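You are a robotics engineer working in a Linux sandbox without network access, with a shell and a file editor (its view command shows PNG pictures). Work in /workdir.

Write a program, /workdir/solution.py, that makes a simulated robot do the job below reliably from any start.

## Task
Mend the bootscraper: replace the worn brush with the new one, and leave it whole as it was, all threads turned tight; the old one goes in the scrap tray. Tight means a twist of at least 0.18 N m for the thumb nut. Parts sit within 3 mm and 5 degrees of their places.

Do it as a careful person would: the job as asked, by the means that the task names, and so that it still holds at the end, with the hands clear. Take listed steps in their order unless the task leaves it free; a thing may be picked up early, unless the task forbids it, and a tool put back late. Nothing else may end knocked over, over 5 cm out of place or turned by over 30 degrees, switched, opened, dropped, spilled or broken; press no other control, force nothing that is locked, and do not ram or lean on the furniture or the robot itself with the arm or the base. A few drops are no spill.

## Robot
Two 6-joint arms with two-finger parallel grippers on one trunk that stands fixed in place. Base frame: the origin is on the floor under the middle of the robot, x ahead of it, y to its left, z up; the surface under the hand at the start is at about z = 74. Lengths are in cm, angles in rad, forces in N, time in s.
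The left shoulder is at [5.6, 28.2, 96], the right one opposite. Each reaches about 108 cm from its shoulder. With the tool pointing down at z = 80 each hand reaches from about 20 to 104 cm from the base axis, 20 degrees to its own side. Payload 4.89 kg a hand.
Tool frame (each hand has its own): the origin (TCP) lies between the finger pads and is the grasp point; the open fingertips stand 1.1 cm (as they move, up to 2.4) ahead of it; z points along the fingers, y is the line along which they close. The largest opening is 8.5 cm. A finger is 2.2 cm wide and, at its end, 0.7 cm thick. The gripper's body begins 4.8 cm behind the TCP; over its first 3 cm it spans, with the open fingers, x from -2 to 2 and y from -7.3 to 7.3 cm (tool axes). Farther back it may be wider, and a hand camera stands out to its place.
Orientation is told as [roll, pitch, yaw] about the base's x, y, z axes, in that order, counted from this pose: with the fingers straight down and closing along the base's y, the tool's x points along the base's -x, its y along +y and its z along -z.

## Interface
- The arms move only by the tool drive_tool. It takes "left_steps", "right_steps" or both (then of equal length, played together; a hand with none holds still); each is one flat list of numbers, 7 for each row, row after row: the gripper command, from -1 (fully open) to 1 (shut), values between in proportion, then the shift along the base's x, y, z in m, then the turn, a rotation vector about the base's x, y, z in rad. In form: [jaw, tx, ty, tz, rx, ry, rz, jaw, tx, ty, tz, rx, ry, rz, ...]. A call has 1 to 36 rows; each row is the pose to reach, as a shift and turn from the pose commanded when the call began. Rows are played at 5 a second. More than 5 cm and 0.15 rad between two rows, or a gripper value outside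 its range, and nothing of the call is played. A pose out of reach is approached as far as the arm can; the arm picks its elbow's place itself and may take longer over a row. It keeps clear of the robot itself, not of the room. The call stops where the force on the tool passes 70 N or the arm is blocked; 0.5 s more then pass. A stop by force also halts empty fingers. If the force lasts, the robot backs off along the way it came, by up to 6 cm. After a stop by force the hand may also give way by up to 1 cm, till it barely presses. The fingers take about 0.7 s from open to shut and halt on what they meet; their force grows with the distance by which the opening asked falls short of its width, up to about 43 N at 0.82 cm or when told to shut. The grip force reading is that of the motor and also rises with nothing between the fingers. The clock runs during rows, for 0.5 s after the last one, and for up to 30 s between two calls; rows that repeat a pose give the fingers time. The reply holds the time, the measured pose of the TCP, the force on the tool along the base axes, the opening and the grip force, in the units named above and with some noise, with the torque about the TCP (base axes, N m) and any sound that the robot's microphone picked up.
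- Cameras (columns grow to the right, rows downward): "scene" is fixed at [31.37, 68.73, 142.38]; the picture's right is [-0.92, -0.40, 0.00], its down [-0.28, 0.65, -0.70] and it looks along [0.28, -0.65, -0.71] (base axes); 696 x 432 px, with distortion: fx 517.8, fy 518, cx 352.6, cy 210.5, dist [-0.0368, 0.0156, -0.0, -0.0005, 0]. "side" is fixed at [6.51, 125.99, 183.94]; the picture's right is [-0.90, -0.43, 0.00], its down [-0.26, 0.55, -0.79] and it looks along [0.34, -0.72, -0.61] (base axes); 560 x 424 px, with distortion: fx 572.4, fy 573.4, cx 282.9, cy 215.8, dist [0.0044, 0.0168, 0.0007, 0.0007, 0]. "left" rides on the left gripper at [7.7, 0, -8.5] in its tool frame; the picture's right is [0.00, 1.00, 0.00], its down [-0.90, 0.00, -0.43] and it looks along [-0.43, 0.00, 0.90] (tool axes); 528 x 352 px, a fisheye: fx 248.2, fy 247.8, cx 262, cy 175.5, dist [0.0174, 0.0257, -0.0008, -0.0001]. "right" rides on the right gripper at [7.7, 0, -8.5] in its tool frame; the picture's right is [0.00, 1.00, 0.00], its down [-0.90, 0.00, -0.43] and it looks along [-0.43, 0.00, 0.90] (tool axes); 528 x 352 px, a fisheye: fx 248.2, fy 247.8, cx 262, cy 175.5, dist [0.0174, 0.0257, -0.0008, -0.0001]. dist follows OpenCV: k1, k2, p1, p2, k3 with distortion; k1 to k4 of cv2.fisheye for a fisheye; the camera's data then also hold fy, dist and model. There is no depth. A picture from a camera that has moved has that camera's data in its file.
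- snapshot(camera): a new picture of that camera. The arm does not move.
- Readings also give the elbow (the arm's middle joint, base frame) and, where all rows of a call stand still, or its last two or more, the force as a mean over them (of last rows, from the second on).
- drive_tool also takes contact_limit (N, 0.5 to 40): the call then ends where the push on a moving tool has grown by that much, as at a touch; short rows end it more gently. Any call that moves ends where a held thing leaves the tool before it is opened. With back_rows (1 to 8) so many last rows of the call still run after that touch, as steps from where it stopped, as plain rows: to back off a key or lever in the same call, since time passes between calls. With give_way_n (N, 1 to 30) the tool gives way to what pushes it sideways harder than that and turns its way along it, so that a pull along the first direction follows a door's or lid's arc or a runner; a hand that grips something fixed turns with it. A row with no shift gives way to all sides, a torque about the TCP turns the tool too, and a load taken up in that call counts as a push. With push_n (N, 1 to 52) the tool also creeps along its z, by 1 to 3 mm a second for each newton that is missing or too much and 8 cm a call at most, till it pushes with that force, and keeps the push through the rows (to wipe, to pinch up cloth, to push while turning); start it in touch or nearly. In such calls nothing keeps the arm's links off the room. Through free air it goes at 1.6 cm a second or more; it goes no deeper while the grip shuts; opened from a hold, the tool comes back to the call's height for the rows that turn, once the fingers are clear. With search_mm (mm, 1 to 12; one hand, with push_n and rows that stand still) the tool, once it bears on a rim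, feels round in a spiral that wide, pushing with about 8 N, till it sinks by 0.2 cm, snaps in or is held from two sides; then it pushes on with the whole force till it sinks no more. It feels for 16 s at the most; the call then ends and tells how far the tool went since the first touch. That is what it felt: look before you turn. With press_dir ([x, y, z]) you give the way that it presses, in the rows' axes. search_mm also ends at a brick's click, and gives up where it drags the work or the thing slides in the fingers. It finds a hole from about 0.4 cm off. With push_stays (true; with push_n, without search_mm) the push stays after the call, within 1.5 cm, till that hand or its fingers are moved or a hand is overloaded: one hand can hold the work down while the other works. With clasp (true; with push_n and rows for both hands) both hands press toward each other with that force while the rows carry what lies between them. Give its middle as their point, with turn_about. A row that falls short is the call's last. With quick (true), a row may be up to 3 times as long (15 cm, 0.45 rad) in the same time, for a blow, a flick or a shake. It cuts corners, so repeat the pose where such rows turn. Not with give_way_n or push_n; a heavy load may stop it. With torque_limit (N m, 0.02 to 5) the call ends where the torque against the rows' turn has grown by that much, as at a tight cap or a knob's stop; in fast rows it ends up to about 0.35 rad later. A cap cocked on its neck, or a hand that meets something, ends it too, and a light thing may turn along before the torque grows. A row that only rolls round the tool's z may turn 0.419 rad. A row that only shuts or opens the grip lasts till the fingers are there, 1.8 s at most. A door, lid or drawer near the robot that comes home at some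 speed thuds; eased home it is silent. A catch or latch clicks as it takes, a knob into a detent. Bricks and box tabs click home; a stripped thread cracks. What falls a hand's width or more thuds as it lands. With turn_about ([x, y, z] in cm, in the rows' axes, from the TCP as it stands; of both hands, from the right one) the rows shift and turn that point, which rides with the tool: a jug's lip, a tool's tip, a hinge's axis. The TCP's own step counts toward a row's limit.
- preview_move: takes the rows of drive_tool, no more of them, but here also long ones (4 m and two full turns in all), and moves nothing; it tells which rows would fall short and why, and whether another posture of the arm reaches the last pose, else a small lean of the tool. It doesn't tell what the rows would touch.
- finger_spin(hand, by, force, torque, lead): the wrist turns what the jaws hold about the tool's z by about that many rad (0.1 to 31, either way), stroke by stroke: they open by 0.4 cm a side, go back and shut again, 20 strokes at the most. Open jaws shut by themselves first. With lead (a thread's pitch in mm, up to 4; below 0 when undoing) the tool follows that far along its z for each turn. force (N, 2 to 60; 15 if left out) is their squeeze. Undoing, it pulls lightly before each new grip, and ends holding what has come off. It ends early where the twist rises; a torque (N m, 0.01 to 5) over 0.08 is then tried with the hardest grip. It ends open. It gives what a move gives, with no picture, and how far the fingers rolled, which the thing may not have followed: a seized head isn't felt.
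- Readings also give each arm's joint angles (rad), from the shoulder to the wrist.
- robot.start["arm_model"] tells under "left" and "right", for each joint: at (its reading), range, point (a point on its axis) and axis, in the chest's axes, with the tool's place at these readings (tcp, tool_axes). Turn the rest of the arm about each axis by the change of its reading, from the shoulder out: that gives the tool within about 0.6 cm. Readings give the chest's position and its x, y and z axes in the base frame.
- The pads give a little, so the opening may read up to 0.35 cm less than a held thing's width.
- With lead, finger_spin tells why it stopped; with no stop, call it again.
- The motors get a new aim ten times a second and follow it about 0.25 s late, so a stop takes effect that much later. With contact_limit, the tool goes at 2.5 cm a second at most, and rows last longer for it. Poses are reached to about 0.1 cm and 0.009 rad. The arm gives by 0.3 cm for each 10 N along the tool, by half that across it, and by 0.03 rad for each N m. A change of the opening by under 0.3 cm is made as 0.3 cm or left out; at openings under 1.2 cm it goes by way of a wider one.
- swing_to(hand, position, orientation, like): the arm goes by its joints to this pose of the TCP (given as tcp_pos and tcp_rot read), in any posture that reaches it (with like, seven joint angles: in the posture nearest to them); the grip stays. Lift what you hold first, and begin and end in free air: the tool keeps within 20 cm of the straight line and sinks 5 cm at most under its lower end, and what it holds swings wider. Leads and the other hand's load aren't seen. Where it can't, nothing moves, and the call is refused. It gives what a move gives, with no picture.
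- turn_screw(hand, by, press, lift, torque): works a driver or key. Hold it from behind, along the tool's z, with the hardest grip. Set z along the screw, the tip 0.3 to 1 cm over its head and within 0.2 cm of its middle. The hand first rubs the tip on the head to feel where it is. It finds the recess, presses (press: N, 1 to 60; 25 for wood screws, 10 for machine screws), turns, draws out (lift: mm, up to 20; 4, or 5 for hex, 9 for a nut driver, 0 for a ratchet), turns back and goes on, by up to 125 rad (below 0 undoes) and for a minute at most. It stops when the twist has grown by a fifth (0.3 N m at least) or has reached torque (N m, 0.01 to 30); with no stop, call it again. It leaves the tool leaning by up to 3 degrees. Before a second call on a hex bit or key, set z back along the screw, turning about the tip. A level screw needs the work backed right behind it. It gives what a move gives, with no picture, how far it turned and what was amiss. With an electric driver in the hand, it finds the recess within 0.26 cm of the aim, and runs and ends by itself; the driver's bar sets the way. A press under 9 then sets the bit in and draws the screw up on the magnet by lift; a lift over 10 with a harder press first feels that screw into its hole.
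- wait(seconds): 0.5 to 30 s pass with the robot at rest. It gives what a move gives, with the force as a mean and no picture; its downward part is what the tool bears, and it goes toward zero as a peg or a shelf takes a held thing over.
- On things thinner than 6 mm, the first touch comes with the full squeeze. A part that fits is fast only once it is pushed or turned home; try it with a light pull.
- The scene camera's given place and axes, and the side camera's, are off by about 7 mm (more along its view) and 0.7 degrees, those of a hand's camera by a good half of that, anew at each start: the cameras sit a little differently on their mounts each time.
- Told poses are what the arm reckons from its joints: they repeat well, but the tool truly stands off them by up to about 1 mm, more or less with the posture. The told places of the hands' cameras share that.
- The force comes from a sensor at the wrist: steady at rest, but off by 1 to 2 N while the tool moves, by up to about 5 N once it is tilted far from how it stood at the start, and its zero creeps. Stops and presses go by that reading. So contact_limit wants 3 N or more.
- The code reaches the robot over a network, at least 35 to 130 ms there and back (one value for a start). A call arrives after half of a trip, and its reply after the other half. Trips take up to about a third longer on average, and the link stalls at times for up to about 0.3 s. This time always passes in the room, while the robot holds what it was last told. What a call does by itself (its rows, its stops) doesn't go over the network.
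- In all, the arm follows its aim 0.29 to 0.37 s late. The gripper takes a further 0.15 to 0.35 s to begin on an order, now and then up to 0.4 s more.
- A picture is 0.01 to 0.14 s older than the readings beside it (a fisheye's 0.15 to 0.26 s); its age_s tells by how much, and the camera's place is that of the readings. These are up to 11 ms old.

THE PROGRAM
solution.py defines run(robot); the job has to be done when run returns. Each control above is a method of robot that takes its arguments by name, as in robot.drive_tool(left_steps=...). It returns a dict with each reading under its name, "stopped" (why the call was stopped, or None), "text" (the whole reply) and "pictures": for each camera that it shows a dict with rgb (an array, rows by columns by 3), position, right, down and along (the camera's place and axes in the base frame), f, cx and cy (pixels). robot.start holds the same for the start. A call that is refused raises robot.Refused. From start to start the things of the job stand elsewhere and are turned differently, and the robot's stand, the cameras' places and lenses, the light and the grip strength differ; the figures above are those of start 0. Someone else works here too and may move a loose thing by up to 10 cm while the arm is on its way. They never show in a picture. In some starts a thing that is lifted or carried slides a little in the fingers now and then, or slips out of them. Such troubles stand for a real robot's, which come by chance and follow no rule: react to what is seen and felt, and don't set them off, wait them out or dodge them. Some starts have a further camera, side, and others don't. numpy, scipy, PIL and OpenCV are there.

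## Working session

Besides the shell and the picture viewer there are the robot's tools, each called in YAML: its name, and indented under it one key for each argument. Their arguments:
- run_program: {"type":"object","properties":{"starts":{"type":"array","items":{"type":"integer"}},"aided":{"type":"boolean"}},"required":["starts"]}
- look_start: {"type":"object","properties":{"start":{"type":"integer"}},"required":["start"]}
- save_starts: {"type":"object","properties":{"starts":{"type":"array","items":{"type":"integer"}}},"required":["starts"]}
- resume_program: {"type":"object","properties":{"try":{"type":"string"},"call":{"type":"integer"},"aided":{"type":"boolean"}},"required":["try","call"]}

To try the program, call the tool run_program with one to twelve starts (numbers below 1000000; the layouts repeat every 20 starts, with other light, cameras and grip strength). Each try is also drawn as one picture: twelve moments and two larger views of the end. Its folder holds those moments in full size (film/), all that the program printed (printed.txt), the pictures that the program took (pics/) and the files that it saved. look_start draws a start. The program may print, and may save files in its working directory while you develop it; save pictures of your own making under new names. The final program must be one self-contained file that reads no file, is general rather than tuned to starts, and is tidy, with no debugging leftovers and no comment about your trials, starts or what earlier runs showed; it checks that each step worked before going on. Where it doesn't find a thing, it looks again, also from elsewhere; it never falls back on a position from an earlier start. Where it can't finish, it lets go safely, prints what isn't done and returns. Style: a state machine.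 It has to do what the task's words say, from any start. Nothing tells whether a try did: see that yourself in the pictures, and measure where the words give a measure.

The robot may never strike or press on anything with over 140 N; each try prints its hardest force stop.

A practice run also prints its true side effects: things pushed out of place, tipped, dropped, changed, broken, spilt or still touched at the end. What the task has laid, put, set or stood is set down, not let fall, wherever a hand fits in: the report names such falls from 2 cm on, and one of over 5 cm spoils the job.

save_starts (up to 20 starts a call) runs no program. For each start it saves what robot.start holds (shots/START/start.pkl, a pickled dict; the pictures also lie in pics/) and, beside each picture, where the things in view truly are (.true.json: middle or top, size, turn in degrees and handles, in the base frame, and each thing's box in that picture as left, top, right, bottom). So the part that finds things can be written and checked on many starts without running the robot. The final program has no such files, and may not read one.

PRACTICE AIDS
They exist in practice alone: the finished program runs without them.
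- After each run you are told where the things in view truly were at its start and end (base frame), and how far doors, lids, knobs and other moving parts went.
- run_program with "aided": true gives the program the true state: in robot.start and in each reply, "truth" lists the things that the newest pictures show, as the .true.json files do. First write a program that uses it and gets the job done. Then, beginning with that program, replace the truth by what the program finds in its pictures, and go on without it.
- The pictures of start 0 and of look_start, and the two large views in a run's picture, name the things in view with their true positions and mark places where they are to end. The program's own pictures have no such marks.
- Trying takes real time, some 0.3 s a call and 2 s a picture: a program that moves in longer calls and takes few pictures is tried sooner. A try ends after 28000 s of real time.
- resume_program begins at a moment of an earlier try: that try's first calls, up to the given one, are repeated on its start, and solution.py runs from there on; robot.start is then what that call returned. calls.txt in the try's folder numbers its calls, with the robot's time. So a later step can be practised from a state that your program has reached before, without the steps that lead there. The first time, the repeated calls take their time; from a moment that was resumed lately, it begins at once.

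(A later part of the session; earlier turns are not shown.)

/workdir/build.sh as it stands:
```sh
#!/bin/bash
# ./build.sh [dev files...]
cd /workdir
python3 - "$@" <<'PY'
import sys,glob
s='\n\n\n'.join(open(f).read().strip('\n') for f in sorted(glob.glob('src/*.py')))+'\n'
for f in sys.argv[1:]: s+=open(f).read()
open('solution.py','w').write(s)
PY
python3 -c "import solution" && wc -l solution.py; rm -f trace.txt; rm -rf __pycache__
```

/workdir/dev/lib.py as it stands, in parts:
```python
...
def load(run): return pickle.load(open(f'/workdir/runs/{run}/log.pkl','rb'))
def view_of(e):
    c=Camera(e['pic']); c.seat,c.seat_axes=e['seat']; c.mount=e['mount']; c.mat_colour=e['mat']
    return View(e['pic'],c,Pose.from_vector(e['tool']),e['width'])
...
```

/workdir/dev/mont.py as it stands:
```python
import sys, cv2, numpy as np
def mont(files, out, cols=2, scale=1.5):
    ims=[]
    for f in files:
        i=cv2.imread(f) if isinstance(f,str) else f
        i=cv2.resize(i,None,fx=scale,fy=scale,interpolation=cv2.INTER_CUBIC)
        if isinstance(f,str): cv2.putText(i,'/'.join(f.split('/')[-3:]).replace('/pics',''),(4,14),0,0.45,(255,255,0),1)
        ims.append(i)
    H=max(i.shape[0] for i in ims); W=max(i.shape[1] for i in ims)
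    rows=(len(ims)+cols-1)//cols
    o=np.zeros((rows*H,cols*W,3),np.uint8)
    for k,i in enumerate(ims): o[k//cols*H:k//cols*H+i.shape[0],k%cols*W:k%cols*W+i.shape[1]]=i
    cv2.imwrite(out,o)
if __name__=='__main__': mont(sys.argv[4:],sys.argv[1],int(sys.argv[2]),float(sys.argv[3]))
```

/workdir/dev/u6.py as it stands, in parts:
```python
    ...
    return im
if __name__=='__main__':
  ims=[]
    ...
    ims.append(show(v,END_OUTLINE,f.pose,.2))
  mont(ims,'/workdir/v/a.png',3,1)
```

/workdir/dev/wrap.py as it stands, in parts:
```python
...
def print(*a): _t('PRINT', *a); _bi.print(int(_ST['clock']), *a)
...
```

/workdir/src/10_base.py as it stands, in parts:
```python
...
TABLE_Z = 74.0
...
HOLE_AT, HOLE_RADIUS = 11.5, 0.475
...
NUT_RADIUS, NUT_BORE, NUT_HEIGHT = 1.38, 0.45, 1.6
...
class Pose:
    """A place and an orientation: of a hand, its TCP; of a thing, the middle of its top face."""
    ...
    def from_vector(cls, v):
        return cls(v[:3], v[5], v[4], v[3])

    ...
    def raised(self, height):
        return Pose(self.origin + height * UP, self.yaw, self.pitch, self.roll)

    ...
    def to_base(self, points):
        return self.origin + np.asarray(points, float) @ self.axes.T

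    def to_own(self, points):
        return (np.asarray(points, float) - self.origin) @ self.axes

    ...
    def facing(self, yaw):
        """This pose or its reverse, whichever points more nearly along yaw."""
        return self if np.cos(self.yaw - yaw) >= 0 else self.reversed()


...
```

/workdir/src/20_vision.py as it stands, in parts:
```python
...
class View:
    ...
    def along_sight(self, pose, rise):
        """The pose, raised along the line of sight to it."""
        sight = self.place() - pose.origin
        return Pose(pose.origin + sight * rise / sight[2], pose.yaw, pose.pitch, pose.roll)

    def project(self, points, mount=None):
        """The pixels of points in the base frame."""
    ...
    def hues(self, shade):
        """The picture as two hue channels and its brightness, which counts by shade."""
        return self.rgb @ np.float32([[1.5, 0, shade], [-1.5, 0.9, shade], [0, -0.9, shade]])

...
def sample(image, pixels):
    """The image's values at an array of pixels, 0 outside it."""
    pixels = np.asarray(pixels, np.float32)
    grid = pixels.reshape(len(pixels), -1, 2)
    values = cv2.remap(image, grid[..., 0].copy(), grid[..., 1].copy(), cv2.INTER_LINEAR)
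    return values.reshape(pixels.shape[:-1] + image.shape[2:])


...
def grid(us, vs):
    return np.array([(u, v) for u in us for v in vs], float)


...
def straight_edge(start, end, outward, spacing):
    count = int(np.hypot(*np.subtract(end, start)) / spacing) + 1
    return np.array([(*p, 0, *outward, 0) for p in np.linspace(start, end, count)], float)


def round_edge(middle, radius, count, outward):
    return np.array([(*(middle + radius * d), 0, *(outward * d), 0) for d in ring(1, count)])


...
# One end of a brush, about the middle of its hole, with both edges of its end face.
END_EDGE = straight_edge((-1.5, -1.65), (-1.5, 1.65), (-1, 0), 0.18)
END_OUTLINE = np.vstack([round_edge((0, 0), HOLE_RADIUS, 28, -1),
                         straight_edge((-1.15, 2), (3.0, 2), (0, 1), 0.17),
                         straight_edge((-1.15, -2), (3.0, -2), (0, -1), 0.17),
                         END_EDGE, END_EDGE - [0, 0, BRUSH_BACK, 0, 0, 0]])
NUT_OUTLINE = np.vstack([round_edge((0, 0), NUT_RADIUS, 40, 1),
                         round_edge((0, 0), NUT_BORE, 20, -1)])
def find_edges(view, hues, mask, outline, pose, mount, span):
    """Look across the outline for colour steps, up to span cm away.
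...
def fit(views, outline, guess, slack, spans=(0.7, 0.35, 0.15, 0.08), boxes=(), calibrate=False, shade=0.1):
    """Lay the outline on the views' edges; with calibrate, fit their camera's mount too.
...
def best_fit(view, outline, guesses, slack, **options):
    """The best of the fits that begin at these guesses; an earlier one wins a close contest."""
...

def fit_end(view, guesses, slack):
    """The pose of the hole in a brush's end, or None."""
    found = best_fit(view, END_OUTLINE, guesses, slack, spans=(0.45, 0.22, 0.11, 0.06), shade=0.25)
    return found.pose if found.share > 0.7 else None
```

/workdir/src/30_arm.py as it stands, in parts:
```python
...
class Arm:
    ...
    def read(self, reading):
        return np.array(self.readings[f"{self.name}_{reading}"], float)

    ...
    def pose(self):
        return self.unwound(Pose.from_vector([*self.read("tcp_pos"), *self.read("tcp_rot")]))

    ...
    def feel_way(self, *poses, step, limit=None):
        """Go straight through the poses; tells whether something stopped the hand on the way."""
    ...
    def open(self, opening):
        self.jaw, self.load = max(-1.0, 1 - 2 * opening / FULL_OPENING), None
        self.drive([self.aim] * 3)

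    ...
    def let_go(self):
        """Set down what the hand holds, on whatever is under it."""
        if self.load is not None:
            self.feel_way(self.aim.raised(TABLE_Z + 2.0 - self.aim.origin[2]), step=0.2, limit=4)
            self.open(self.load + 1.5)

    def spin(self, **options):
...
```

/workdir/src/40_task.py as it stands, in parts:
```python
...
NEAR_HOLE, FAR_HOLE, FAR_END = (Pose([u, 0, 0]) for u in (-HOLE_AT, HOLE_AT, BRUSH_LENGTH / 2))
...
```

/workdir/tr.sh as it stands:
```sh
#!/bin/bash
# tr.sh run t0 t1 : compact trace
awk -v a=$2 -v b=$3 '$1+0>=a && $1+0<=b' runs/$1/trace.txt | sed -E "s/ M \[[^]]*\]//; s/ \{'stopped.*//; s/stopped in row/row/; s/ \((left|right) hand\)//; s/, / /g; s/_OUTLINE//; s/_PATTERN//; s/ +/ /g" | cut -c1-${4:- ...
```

```bash
cd /workdir/dev && cat > u7.py <<'EOF'
from lib import *
def show(v,outline,pose,shade,sc=3,r=110,span=0.08):
    pts,px,ac,w,n=find_edges(v,v.hues(shade),v.clear,outline,pose,None,span)
    c=v.project(pose.origin).astype(int); x0,y0=max(c[0]-r,0),max(c[1]-r+10,0)
    im=cv2.resize(v.rgb[y0:y0+2*r,x0:x0+2*r,::-1].astype(np.uint8),None,fx=sc,fy=sc,interpolation=cv2.INTER_CUBIC)
    for x,y in v.project(pose.to_base(outline[:,:3])): cv2.circle(im,(int((x-x0+.5)*sc),int((y-y0+.5)*sc)),1,(255,255,0),-1)
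    for x,y in px: cv2.circle(im,(int((x-x0+.5)*sc),int((y-y0+.5)*sc)),1,(0,0,255),-1)
    return im
if __name__=='__main__':
  ims=[]
  for a in sys.argv[1:]:
    run,ii=a.split(':'); L=load(run)
    for i in ii.split(','):
        e=L[int(i)]; v=view_of(e); f=e['fits'][0]
        im=show(v,globals()[f[0]],Pose.from_vector(f[2]),.25); cv2.putText(im,'%s %s %.2f'%(run,i,f[1]),(4,14),0,.5,(0,255,0),1); ims.append(im)
  mont(ims,'/workdir/v/a.png',min(3,len(ims)),1)
EOF
python3 u7.py 015_start13:29,30,36
```

```text
(no output)
```

View /workdir/v/a.png

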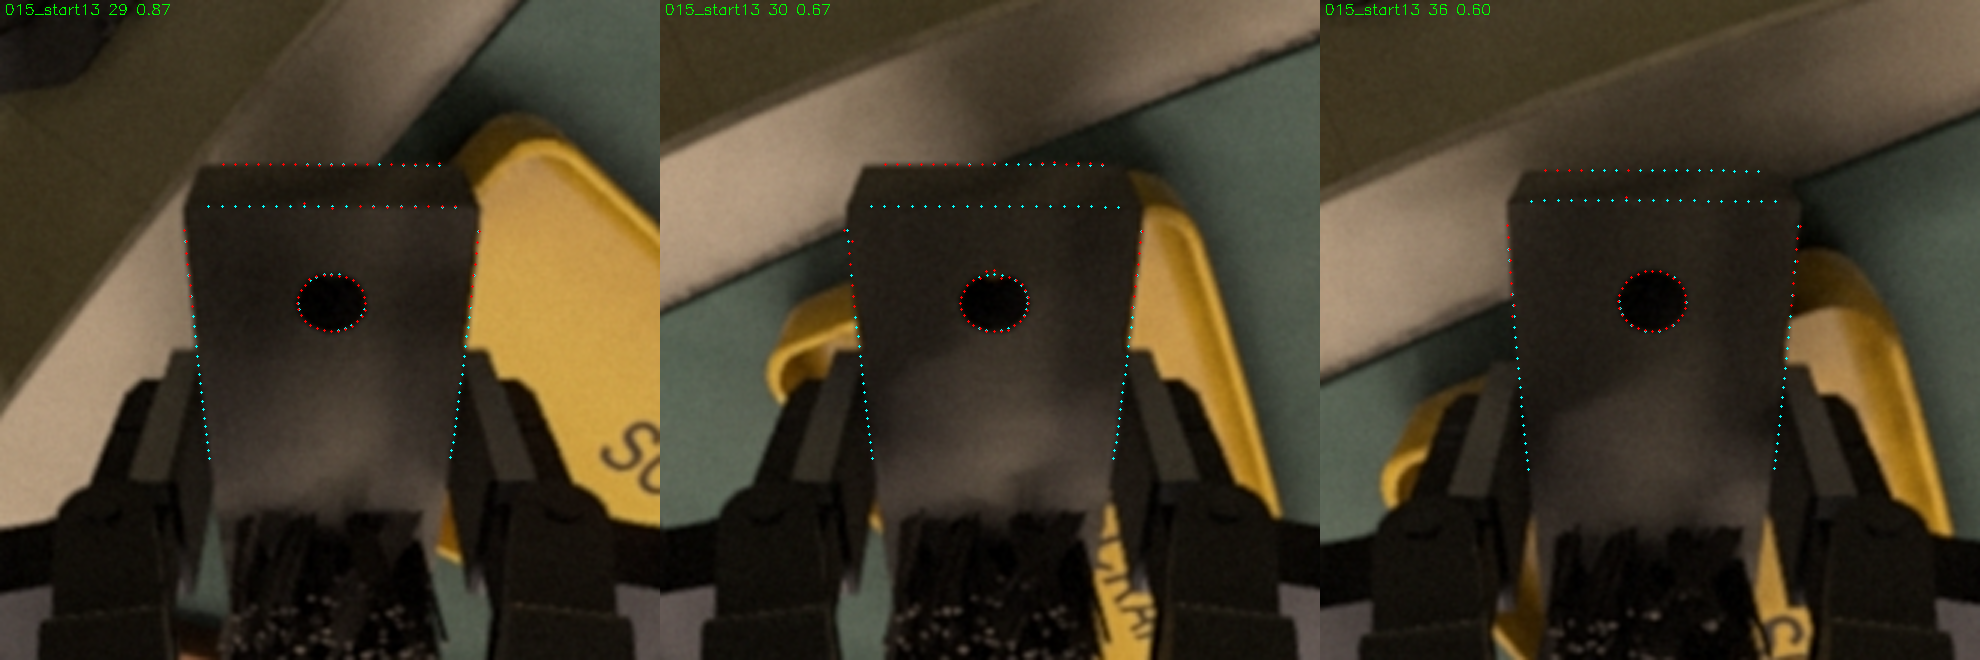

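```bash
cd /workdir/dev && cat > mkcases.py <<'EOF'
from lib import *
import os
cases=[]
for d in sorted(glob.glob('/workdir/runs/*/log.pkl')):
    run=d.split('/')[-2]
    if int(run[:3])<13: continue
    seen=set(); known={}
    for i,e in enumerate(load(run)):
        for t in e['truth'] or []:
            if 'centre' in t: known[t['name']]=t
        for name,share,pose,guesses,slack in e.get('fits',[]):
            if name!='END_OUTLINE': continue
            g=Pose.from_vector(guesses[0]); best=None
            for n in ('worn brush','new brush'):
                t=known.get(n)
                if not t: continue
                for sg in (1,-1):
                    p=(Pose(t['centre'],np.radians(t['yaw']),sg*np.radians(t['tilt']))@Pose([0,0,-0.4])).facing(g.yaw)@NEAR_HOLE
                    dd=np.linalg.norm(p.origin-pose[:3])
                    if best is None or dd<best[0]: best=(dd,p,n,t['tilt'])
            if best is None: continue
            key=(tuple(np.round(e['tool'][:3]/1.5)),slack,tuple(np.round(best[1].origin)))
            if key in seen: continue
            seen.add(key)
            cases.append(dict(run=run,i=i,e={k:e[k] for k in('pic','seat','mount','mat','tool','width')},share=share,pose=pose,guesses=guesses,slack=slack,true=best[1].vector,name=best[2],tilt=best[3]))
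pickle.dump(cases,open('/workdir/dev/cases.pkl','wb'))
print(len(cases))
from collections import Counter
print(Counter((c['slack'],c['name']) for c in cases))
for c in cases:
    er=Pose.from_vector(c['true']).to_own(c['pose'][:3])
    if c['share']<0.85 or abs(er[2])>0.45 or np.hypot(*er[:2])>0.45: print(c['run'],c['i'],c['name'],c['slack'][2],'%.2f'%c['share'],er,c['tilt'])
EOF
python3 mkcases.py
```

```text
353
Counter({((1.0, 0.3, 0.5, 0.003, 0.1, 0.003), 'worn brush'): 113, ((1.0, 0.3, 0.5, 0.003, 0.1, 0.003), 'new brush'): 97, ((1.0, 1.0, 2.0, 0.02, 0.02, 0.05), 'worn brush'): 58, ((1.0, 1.0, 2.0, 0.02, 0.02, 0.05), 'new brush'): 52, ((1.0, 1.0, 1.0, 0.02, 0.01, 0.005), 'worn brush'): 18, ((1.0, 1.0, 1.0, 0.02, 0.01, 0.005), 'new brush'): 15})
013_start0 33 worn brush 2.0 0.77 [0.02 0.14 1.98] 0
013_start0 35 worn brush 1.0 0.58 [-0.44  0.17  1.68] 0
013_start0 40 worn brush 1.0 0.62 [-0.43  0.15  1.67] 0
013_start11 44 new brush 0.5 0.82 [ 0.07 -0.1   0.03] 0
013_start17 31 worn brush 0.5 0.80 [0.02 0.02 0.02] 1
013_start17 47 new brush 0.5 0.80 [0.06 0.15 0.11] 0
013_start5 31 worn brush 0.5 0.83 [ 0.17  0.03 -0.08] 1
013_start5 44 new brush 0.5 0.79 [ 0.06 -0.09 -0.06] 0
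013_start5 45 new brush 0.5 0.83 [ 0.16 -0.08 -0.18] 0
013_start5 46 new brush 0.5 0.77 [ 0.07 -0.01 -0.15] 0
015_start0 33 worn brush 2.0 0.76 [0.03 0.19 2.01] 0
015_start12 30 worn brush 0.5 0.83 [ 0.   -0.04  0.03] 0
015_start12 31 worn brush 0.5 0.80 [-0.02  0.08  0.16] 1
015_start13 30 worn brush 0.5 0.67 [0.09 0.07 0.01] 0
015_start13 36 worn brush 0.5 0.60 [-0.05 -0.08 -0.01] 0
015_start14 32 worn brush 0.5 0.76 [ 0.06  0.09 -0.04] 0
015_start15 38 worn brush 0.5 0.83 [ 0.07 -0.07 -0.19] 1
015_start15 39 worn brush 0.5 0.78 [ 0.15 -0.03  0.02] 5
015_start15 48 new brush 2.0 0.60 [ 0.06 -0.13  1.56] 0
015_start15 56 new brush 0.5 0.80 [ 0.05  0.01 -0.08] 0
015_start15 57 new brush 0.5 0.82 [ 0.09  0.02 -0.12] 0
015_start18 42 new brush 1.0 0.00 [ 0.54 -7.47  0.15] 0
015_start19 34 worn brush 2.0 0.67 [0.   0.18 1.62] 0
```

```bash
cd /workdir/dev && cat > bench.py <<'EOF'
from lib import *
import lib
from multiprocessing import Pool
cases=pickle.load(open('/workdir/dev/cases.pkl','rb'))
shares=[]
def one(c):
    v=view_of(c['e']); t=time.time(); got=[]
    bf=lib.best_fit
    def spy(*a,**k):
        r=bf(*a,**k); got.append(r); return r
    lib.best_fit=spy
    p=lib.fit_end(v,[Pose.from_vector(g) for g in c['guesses']],c['slack'])
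    lib.best_fit=bf
    r=max(got,key=lambda r:r.share); q=p or r.pose
    return p is not None,r.share,Pose.from_vector(c['true']).to_own(q.origin),time.time()-t,q.vector
def bench(show=True):
    with Pool(2) as P: R=P.map(one,cases,8)
    for sl in (0.5,1.0,2.0):
        rr=[(c,r) for c,r in zip(cases,R) if c['slack'][2]==sl and np.hypot(*Pose.from_vector(c['true']).to_own(c['guesses'][0][:3])[:2])<4]
        E=np.array([r[2] for c,r in rr if r[0]]); S=np.array([r[1] for c,r in rr])
        print(sl,'n',len(rr),'fail',sum(not r[0] for c,r in rr),'share p0/p5/p50',np.percentile(S,[0,5,50]),'mean',E.mean(0),'sd',E.std(0),'t %.2f'%np.mean([r[3] for c,r in rr]))
        if show:
            for c,r in rr:
                if not r[0] or abs(r[2][2])>0.45 or np.hypot(*r[2][:2])>0.4: print('   ',c['run'],c['i'],c['name'],r[0],'%.2f'%r[1],r[2])
    return R
if __name__=='__main__': bench()
EOF
export OMP_NUM_THREADS=1 OPENBLAS_NUM_THREADS=1; time python3 bench.py; python3 u7.py 015_start15:48 015_start19:34 015_start0:33 013_start5:46 015_start14:32 015_start15:39
```

```text
0.5 n 210 fail 2 share p0/p5/p50 [0.6  0.82 0.99] mean [ 0.04  0.01 -0.01] sd [0.05 0.07 0.07] t 0.14
    015_start13 30 worn brush False 0.67 [0.09 0.07 0.01]
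    015_start13 36 worn brush False 0.60 [-0.05 -0.08 -0.01]
1.0 n 32 fail 2 share p0/p5/p50 [0.58 0.75 0.97] mean [ 0.04  0.02 -0.02] sd [0.03 0.06 0.03] t 0.11
    013_start0 35 worn brush False 0.58 [-0.44  0.17  1.68]
    013_start0 40 worn brush False 0.62 [-0.43  0.15  1.67]
2.0 n 110 fail 2 share p0/p5/p50 [0.6  0.89 1.  ] mean [-0.    0.01  0.03] sd [0.06 0.08 0.28] t 0.22
    013_start0 33 worn brush True 0.77 [0.02 0.14 1.98]
    015_start0 33 worn brush True 0.76 [0.03 0.19 2.01]
    015_start15 48 new brush False 0.60 [ 0.06 -0.13  1.56]
    015_start19 34 worn brush False 0.67 [0.   0.18 1.62]
real	0m33.041s
user	1m3.663s
sys	0m0.700s
```

View /workdir/v/a.png

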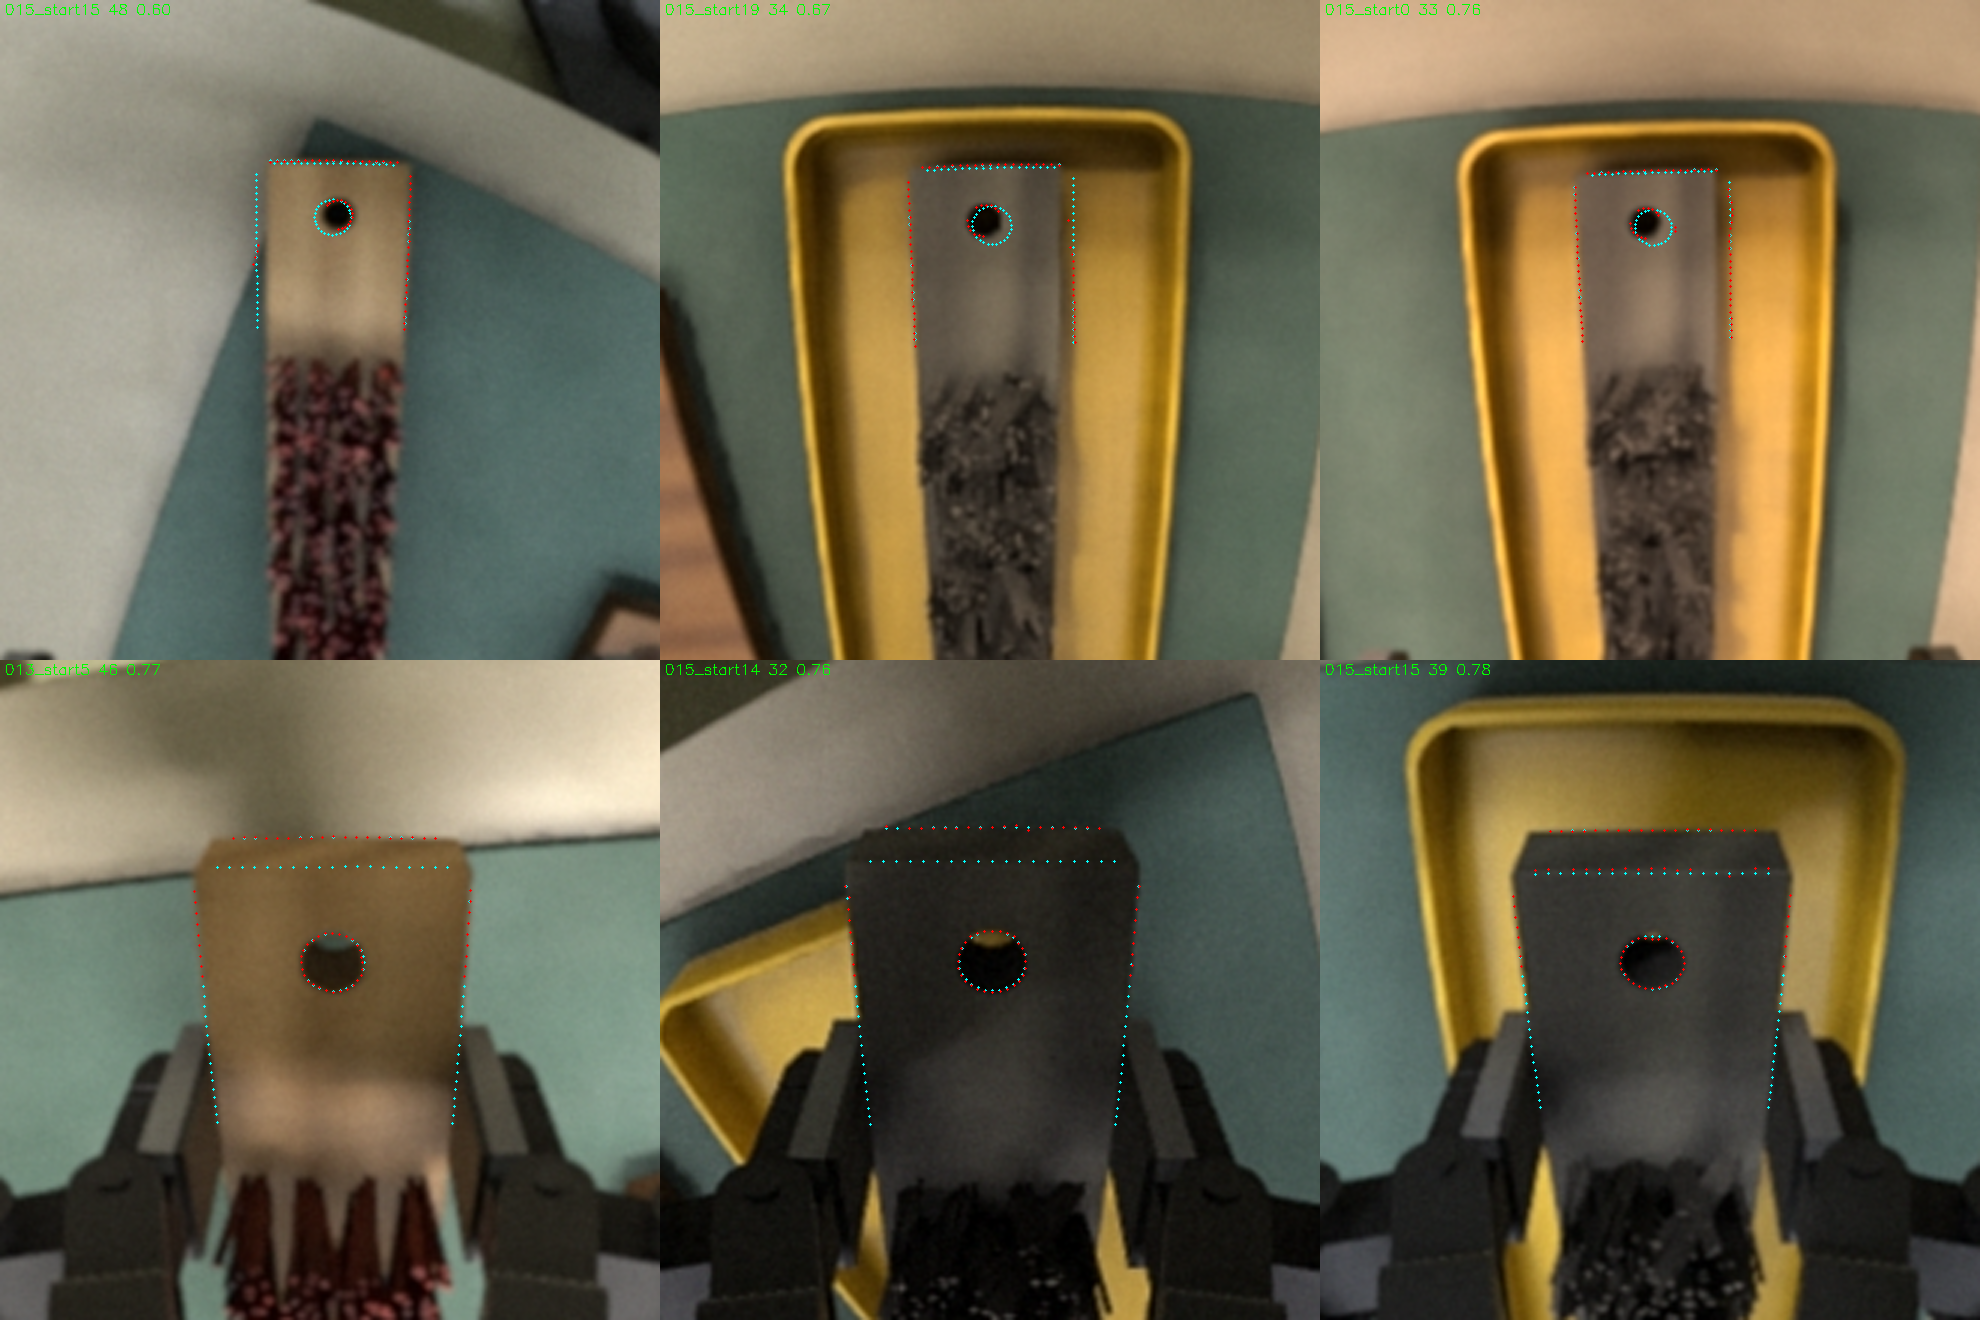

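```bash
cd /workdir && python3 - <<'EOF'
p='src/20_vision.py'; s=open(p).read()
s=s.replace('''END_EDGE = straight_edge((-1.5, -1.65), (-1.5, 1.65), (-1, 0), 0.18)
END_OUTLINE = np.vstack([round_edge((0, 0), HOLE_RADIUS, 28, -1),
''','''END_EDGE = straight_edge((-1.5, -1.65), (-1.5, 1.65), (-1, 0), 0.18)
HOLE_OUTLINE = round_edge((0, 0), HOLE_RADIUS, 28, -1)
END_OUTLINE = np.vstack([HOLE_OUTLINE,
''')
s=s.replace('''    found = best_fit(view, END_OUTLINE, guesses, slack, spans=(0.45, 0.22, 0.11, 0.06), shade=0.25)
    return found.pose if found.share > 0.7 else None''','''    found = best_fit(view, END_OUTLINE, guesses, slack, spans=(0.45, 0.22, 0.11, 0.06), shade=0.25)
    if found.share < 0.93:
        # A side may have caught on a shadow, or be dim: begin again from the hole, and go by brightness too.
        hole = fit([view], HOLE_OUTLINE, found.pose, (0.3, 0.3, 1e-3, 1e-4, 1e-4, 1e-4), (0.3, 0.15), shade=0.7).pose
        guesses = [view.along_sight(hole, rise * slack[2]) for rise in (0, -0.5, -1, -1.5, 0.5)]
        again = best_fit(view, END_OUTLINE, guesses, slack, spans=(0.12, 0.08, 0.06), shade=0.7)
        found = max(found, again, key=lambda f: f.share)
    return found.pose if found.share > 0.7 else None''')
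open(p,'w').write(s)
EOF
cd dev; export OMP_NUM_THREADS=1 OPENBLAS_NUM_THREADS=1; time python3 bench.py
```

```text
0.5 n 210 fail 0 share p0/p5/p50 [0.73 0.9  0.99] mean [ 0.03  0.01 -0.01] sd [0.05 0.07 0.07] t 0.16
1.0 n 32 fail 0 share p0/p5/p50 [0.85 0.88 0.97] mean [ 0.04  0.02 -0.02] sd [0.03 0.07 0.04] t 0.14
2.0 n 110 fail 0 share p0/p5/p50 [0.89 0.91 1.  ] mean [-0.    0.01 -0.02] sd [0.07 0.08 0.11] t 0.26
real	0m37.946s
user	1m13.192s
sys	0m0.698s
```

```bash
cd /workdir/dev && cat > bench_neg.py <<'EOF'
import bench
from bench import *
rng=np.random.default_rng(0)
cs=[]
for c in cases[::2]:
    c=dict(c); d=[rng.uniform(3,8),0,0] if rng.random()<.4 else [rng.uniform(-2,6),rng.choice([-1,1])*rng.uniform(2,6),0]
    c['guesses']=[(Pose.from_vector(g)@Pose(d)).vector for g in c['guesses']]; c['d']=d; cs.append(c)
with Pool(2) as P: R=P.map(one,cs,4)
for sl in (.5,1.,2.):
    S=[r[1] for c,r in zip(cs,R) if c['slack'][2]==sl and np.linalg.norm(r[2])>.6]
    print(sl,len(S),np.percentile(S,[50,90,97,100]))
for c,r in zip(cs,R):
    if r[1]>.62 and np.linalg.norm(r[2])>.6: print(c['run'],c['i'],c['name'],c['slack'][2],'%.2f'%r[1],r[2])
EOF
export OMP_NUM_THREADS=1 OPENBLAS_NUM_THREADS=1; time python3 bench_neg.py
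```

```text
0.5 102 [0.46 0.62 0.71 0.91]
1.0 19 [0.47 0.69 0.74 0.75]
2.0 55 [0.67 0.81 0.88 0.9 ]
013_start0 22 worn brush 1.0 0.67 [ 5.67 -3.97 -0.06]
013_start0 34 worn brush 2.0 0.80 [-0.23  3.2   0.98]
013_start11 40 new brush 2.0 0.67 [ 6.16  0.01 -3.47]
013_start11 44 new brush 0.5 0.68 [ 4.98  3.07 -0.11]
013_start11 53 new brush 1.0 0.68 [ 5.58 -0.01  0.16]
013_start11 64 new brush 2.0 0.67 [ 4.73 -5.7  -6.71]
013_start17 22 worn brush 2.0 0.70 [ 0.95 -5.2   2.36]
013_start17 28 worn brush 0.5 0.91 [ 4.3   5.71 -0.44]
013_start17 30 worn brush 0.5 0.63 [7.26 0.04 0.18]
013_start17 34 worn brush 2.0 0.62 [6.07 2.08 1.35]
013_start17 48 new brush 0.5 0.71 [ 6.29  2.2  -0.21]
013_start17 55 new brush 2.0 0.90 [6.71 0.05 0.03]
013_start5 22 worn brush 2.0 0.72 [ 5.48 -1.76  0.39]
013_start5 24 worn brush 0.5 0.62 [-1.96  4.13 -0.95]
013_start5 28 worn brush 0.5 0.72 [ 7.48  0.01 -0.09]
013_start5 34 worn brush 2.0 0.73 [ 6.92  0.05 -0.39]
013_start5 40 new brush 2.0 0.62 [ 2.54 -3.84  2.6 ]
013_start5 55 new brush 2.0 0.75 [ 6.31  0.43 -2.81]
013_start6 22 worn brush 2.0 0.86 [ 6.65  0.33 -4.06]
013_start6 30 worn brush 0.5 0.63 [ 4.51 -0.25  0.16]
013_start6 55 new brush 2.0 0.81 [ 4.88  0.21 -2.12]
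013_start9 24 worn brush 2.0 0.80 [0.34 4.08 1.49]
013_start9 30 worn brush 0.5 0.70 [ 5.96 -0.02 -0.52]
013_start9 36 worn brush 2.0 0.71 [ 5.08 -3.73  4.46]
013_start9 44 new brush 1.0 0.75 [ 7.13  0.12 -0.39]
013_start9 61 new brush 0.5 0.62 [ 2.38 -4.74  0.37]
013_start9 66 new brush 2.0 0.78 [ 6.08 -0.3   2.75]
015_start0 21 worn brush 2.0 0.67 [ 3.19 -4.57  5.73]
015_start12 21 worn brush 2.0 0.72 [-1.7  -6.44 -0.71]
015_start12 35 worn brush 2.0 0.80 [-3.96 -4.65 -6.67]
015_start12 41 new brush 2.0 0.87 [ 5.93 -0.1   0.14]
015_start12 54 new brush 2.0 0.71 [ 8.54 -2.65 -2.45]
015_start13 21 worn brush 2.0 0.63 [ 6.84 -0.01  0.26]
015_start13 33 worn brush 2.0 0.72 [ 5.81  0.02 -0.08]
015_start13 40 worn brush 2.0 0.69 [ 4.96 -0.08 -0.04]
015_start14 37 worn brush 2.0 0.90 [ 8.59 -0.07  0.08]
015_start14 56 new brush 2.0 0.67 [-1.28 -6.43 -0.66]
015_start15 22 worn brush 2.0 0.65 [ 4.61 -0.1  -0.07]
015_start15 43 worn brush 2.0 0.78 [ 5.95  0.05 -0.27]
015_start15 60 new brush 0.5 0.62 [ 4.79  0.04 -0.47]
015_start16 22 worn brush 2.0 0.81 [ 9.22 -0.18 -1.93]
015_start16 24 worn brush 1.0 0.73 [ 7.19 -0.09 -0.23]
015_start16 29 worn brush 2.0 0.70 [ 4.84  0.06 -0.52]
015_start16 37 worn brush 0.5 0.68 [ 3.42 -4.02 -1.36]
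015_start16 41 worn brush 2.0 0.83 [ 9.95 -0.04 -2.56]
015_start16 47 new brush 2.0 0.73 [6.   0.07 0.48]
015_start16 60 new brush 2.0 0.68 [ 6.69  0.41 -3.55]
015_start18 35 worn brush 2.0 0.63 [ 4.97 -1.74  2.43]
015_start18 41 new brush 2.0 0.75 [5.9  0.06 0.41]
015_start18 63 new brush 2.0 0.72 [ 1.03 -3.75  2.52]
015_start19 28 worn brush 0.5 0.71 [3.25 4.29 0.44]
015_start19 34 worn brush 2.0 0.76 [6.99 0.01 0.03]
015_start19 47 new brush 1.0 0.64 [6.83 0.05 0.2 ]
015_start19 51 new brush 0.5 0.80 [ 5.53 -3.03  0.41]
real	1m18.770s
user	2m33.170s
sys	0m0.632s
```

```bash
cd /workdir/dev && cat > bench_plain.py <<'EOF'
import bench
from bench import *
import os
rng=np.random.default_rng(0)
cs=[]
for c in cases:
    c=dict(c); d=[rng.uniform(2,8),0,0] if rng.random()<.4 else [rng.uniform(-2,6),rng.choice([-1,1])*rng.uniform(2,6),0]
    c['guesses']=[(Pose.from_vector(g)@Pose(d)).vector for g in c['guesses']]; c['d']=d; cs.append(c)
if not os.path.exists('plain.pkl'):
    with Pool(2) as P: R=P.map(one,cases+cs,4)
    pickle.dump(R,open('plain.pkl','wb'))
R=pickle.load(open('plain.pkl','rb'))
FACE=np.array([(u,v,0) for u in np.arange(-1,2.6,.35) for v in np.linspace(-1.5,1.5,9) if np.hypot(u,v)>1.0])
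out=[]
for c,r in zip(cases+cs,R):
    if r[1]<.6: continue
    v=view_of(c['e']); p=Pose.from_vector(r[4])
    h=cv2.GaussianBlur(v.hues(.4),(0,0),1.0)
    g=np.sqrt((np.gradient(h,axis=0)**2+np.gradient(h,axis=1)**2).sum(-1))
    s=sample(g,v.project(p.to_base(FACE))[None])[0]
    hole=sample(g,v.project(p.to_base(HOLE_OUTLINE[:,:3]))[None])[0]
    out.append((np.linalg.norm(r[2])<.6,r[1],np.percentile(s,50),np.percentile(s,80),np.percentile(hole,30),np.percentile(hole,50),c['slack'][2],c['run'],c['i']))
O=np.array([o[:7] for o in out]); t=O[:,0]>0
for n,x in (('s50',O[:,2]),('s80',O[:,3]),('h30',O[:,4]),('h30/s50',O[:,4]/O[:,2]),('h30/s80',O[:,4]/O[:,3]),('h50/s50',O[:,5]/O[:,2]),('h50/s80',O[:,5]/O[:,3])):
    print(n,'true',np.percentile(x[t],[0,1,5,50,95,99,100]),'false',np.percentile(x[~t],[0,5,50,90,95,100]))
x=O[:,5]/O[:,2]
for k in np.argsort(np.where(t,x,99))[:6]: print(out[k][7:],O[k],x[k])
for k in np.argsort(np.where(~t,-x,99))[:6]: print(out[k][7:],O[k],x[k])
EOF
export OMP_NUM_THREADS=1 OPENBLAS_NUM_THREADS=1; time python3 bench_plain.py
```

```text
s50 true [0.93 0.97 1.1  1.83 3.15 3.81 4.18] false [ 1.78  2.42  4.87 10.37 11.89 15.4 ]
s80 true [1.47 1.5  1.73 2.77 4.61 5.61 6.15] false [ 3.27  3.86  9.6  16.61 17.19 23.83]
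h30 true [ 5.36  5.86  9.33 18.99 42.15 56.02 65.38] false [ 0.86  1.27  3.7   9.24 10.51 11.95]
h30/s50 true [ 2.05  2.55  5.36 11.24 17.82 22.47 25.37] false [0.13 0.38 0.78 1.21 1.38 2.29]
h30/s80 true [ 1.25  1.44  3.19  7.45 12.21 15.69 16.47] false [0.06 0.15 0.46 0.69 0.81 1.34]
h50/s50 true [ 2.65  3.28  6.39 12.86 19.82 23.78 26.49] false [0.2  0.54 1.06 1.69 2.08 2.94]
h50/s80 true [ 1.64  2.02  3.71  8.56 13.18 16.69 18.13] false [0.09 0.22 0.66 0.9  1.   1.73]
('015_start15', 22) [1.   0.93 2.66 3.88 5.7  7.03 2.  ] 2.6457760269924306
('013_start0', 21) [1.   0.98 2.62 4.29 5.36 7.04 2.  ] 2.6917544342829998
('015_start12', 22) [1.   0.92 2.47 4.47 6.25 7.39 2.  ] 2.989151459281309
('013_start5', 22) [ 1.    0.97  3.74  5.89  9.83 12.24  2.  ] 3.270857707995114
('015_start13', 22) [1.   0.97 2.05 3.36 5.66 6.74 2.  ] 3.2951244547895016
('015_start14', 24) [1.   0.94 2.08 3.29 5.72 7.01 2.  ] 3.3637757165870656
('013_start9', 28) [0.   0.67 2.43 4.13 5.55 7.14 0.5 ] 2.939642227558201
('013_start9', 65) [0.   0.66 2.86 4.83 2.94 7.21 2.  ] 2.5232813287435616
('013_start5', 30) [ 0.    0.7   3.57 11.78  5.5   8.74  0.5 ] 2.450277532131394
('015_start18', 57) [0.   0.96 2.09 7.37 3.04 5.11 0.5 ] 2.437561186907066
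('013_start11', 58) [ 0.    0.69  3.21 12.52  3.96  7.07  0.5 ] 2.2034591403237305
('013_start0', 21) [0.   0.69 2.44 3.4  4.44 5.08 2.  ] 2.08408894507534
real	3m44.838s
user	7m12.181s
sys	0m1.566s
```

```bash
cd /workdir && python3 - <<'EOF'
p='src/20_vision.py'; s=open(p).read()
s=s.replace('''NUT_OUTLINE = np.vstack([round_edge((0, 0), NUT_RADIUS''','''END_FACE = np.array([(u, v, 0) for u, v in grid(np.arange(-1, 2.6, 0.35), np.linspace(-1.5, 1.5, 9))
                     if np.hypot(u, v) > 1.0])
NUT_OUTLINE = np.vstack([round_edge((0, 0), NUT_RADIUS''')
s=s.replace('''def fit_end(view, guesses, slack):''','''def shows_hole(view, pose):
    """Whether the hole's rim stands out from a plain face round it, as it doesn't among bristles."""
    slopes = np.gradient(cv2.GaussianBlur(view.hues(0.4), (0, 0), 1.0), axis=(0, 1))
    slope = np.linalg.norm(np.concatenate(slopes, -1), axis=-1)
    rim, face = (sample(slope, view.project(pose.to_base(points))) for points in (HOLE_OUTLINE[:, :3], END_FACE))
    return np.median(rim) > 1.3 * np.percentile(face, 80)


def fit_end(view, guesses, slack):''')
s=s.replace('''    return found.pose if found.share > 0.7 else None''','''    return found.pose if found.share > 0.65 and shows_hole(view, found.pose) else None''')
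open(p,'w').write(s)

p='src/30_arm.py'; s=open(p).read()
open(p,'w').write(s)
EOF
cd dev; export OMP_NUM_THREADS=1 OPENBLAS_NUM_THREADS=1; time python3 bench.py
```

```text
0.5 n 210 fail 0 share p0/p5/p50 [0.73 0.9  0.99] mean [ 0.03  0.01 -0.01] sd [0.05 0.07 0.07] t 0.19
1.0 n 32 fail 0 share p0/p5/p50 [0.85 0.88 0.97] mean [ 0.04  0.02 -0.02] sd [0.03 0.07 0.04] t 0.17
2.0 n 110 fail 0 share p0/p5/p50 [0.89 0.91 1.  ] mean [-0.    0.01 -0.02] sd [0.07 0.08 0.11] t 0.30
real	0m44.358s
user	1m24.031s
sys	0m1.447s
```

```bash
cd /workdir && python3 - <<'EOF'
p='src/30_arm.py'; s=open(p).read()
s=s.replace('''        """Set down what the hand holds, on whatever is under it."""
        if self.load is not None:
            self.feel_way(self.aim.raised(TABLE_Z + 2.0 - self.aim.origin[2]), step=0.2, limit=4)
            self.open(self.load + 1.5)
''','''        """Set down what the hand holds, on whatever is under it, and ease the fingers."""
        if self.load is not None:
            self.feel_way(self.aim.raised(TABLE_Z + 2.0 - self.aim.origin[2]), step=0.2, limit=4)
        if self.jaw == 1.0:
            self.open(self.opening + 1.5)
''')
open(p,'w').write(s)
EOF
./build.sh dev/wrap.py
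```

```text
1290 solution.py
```

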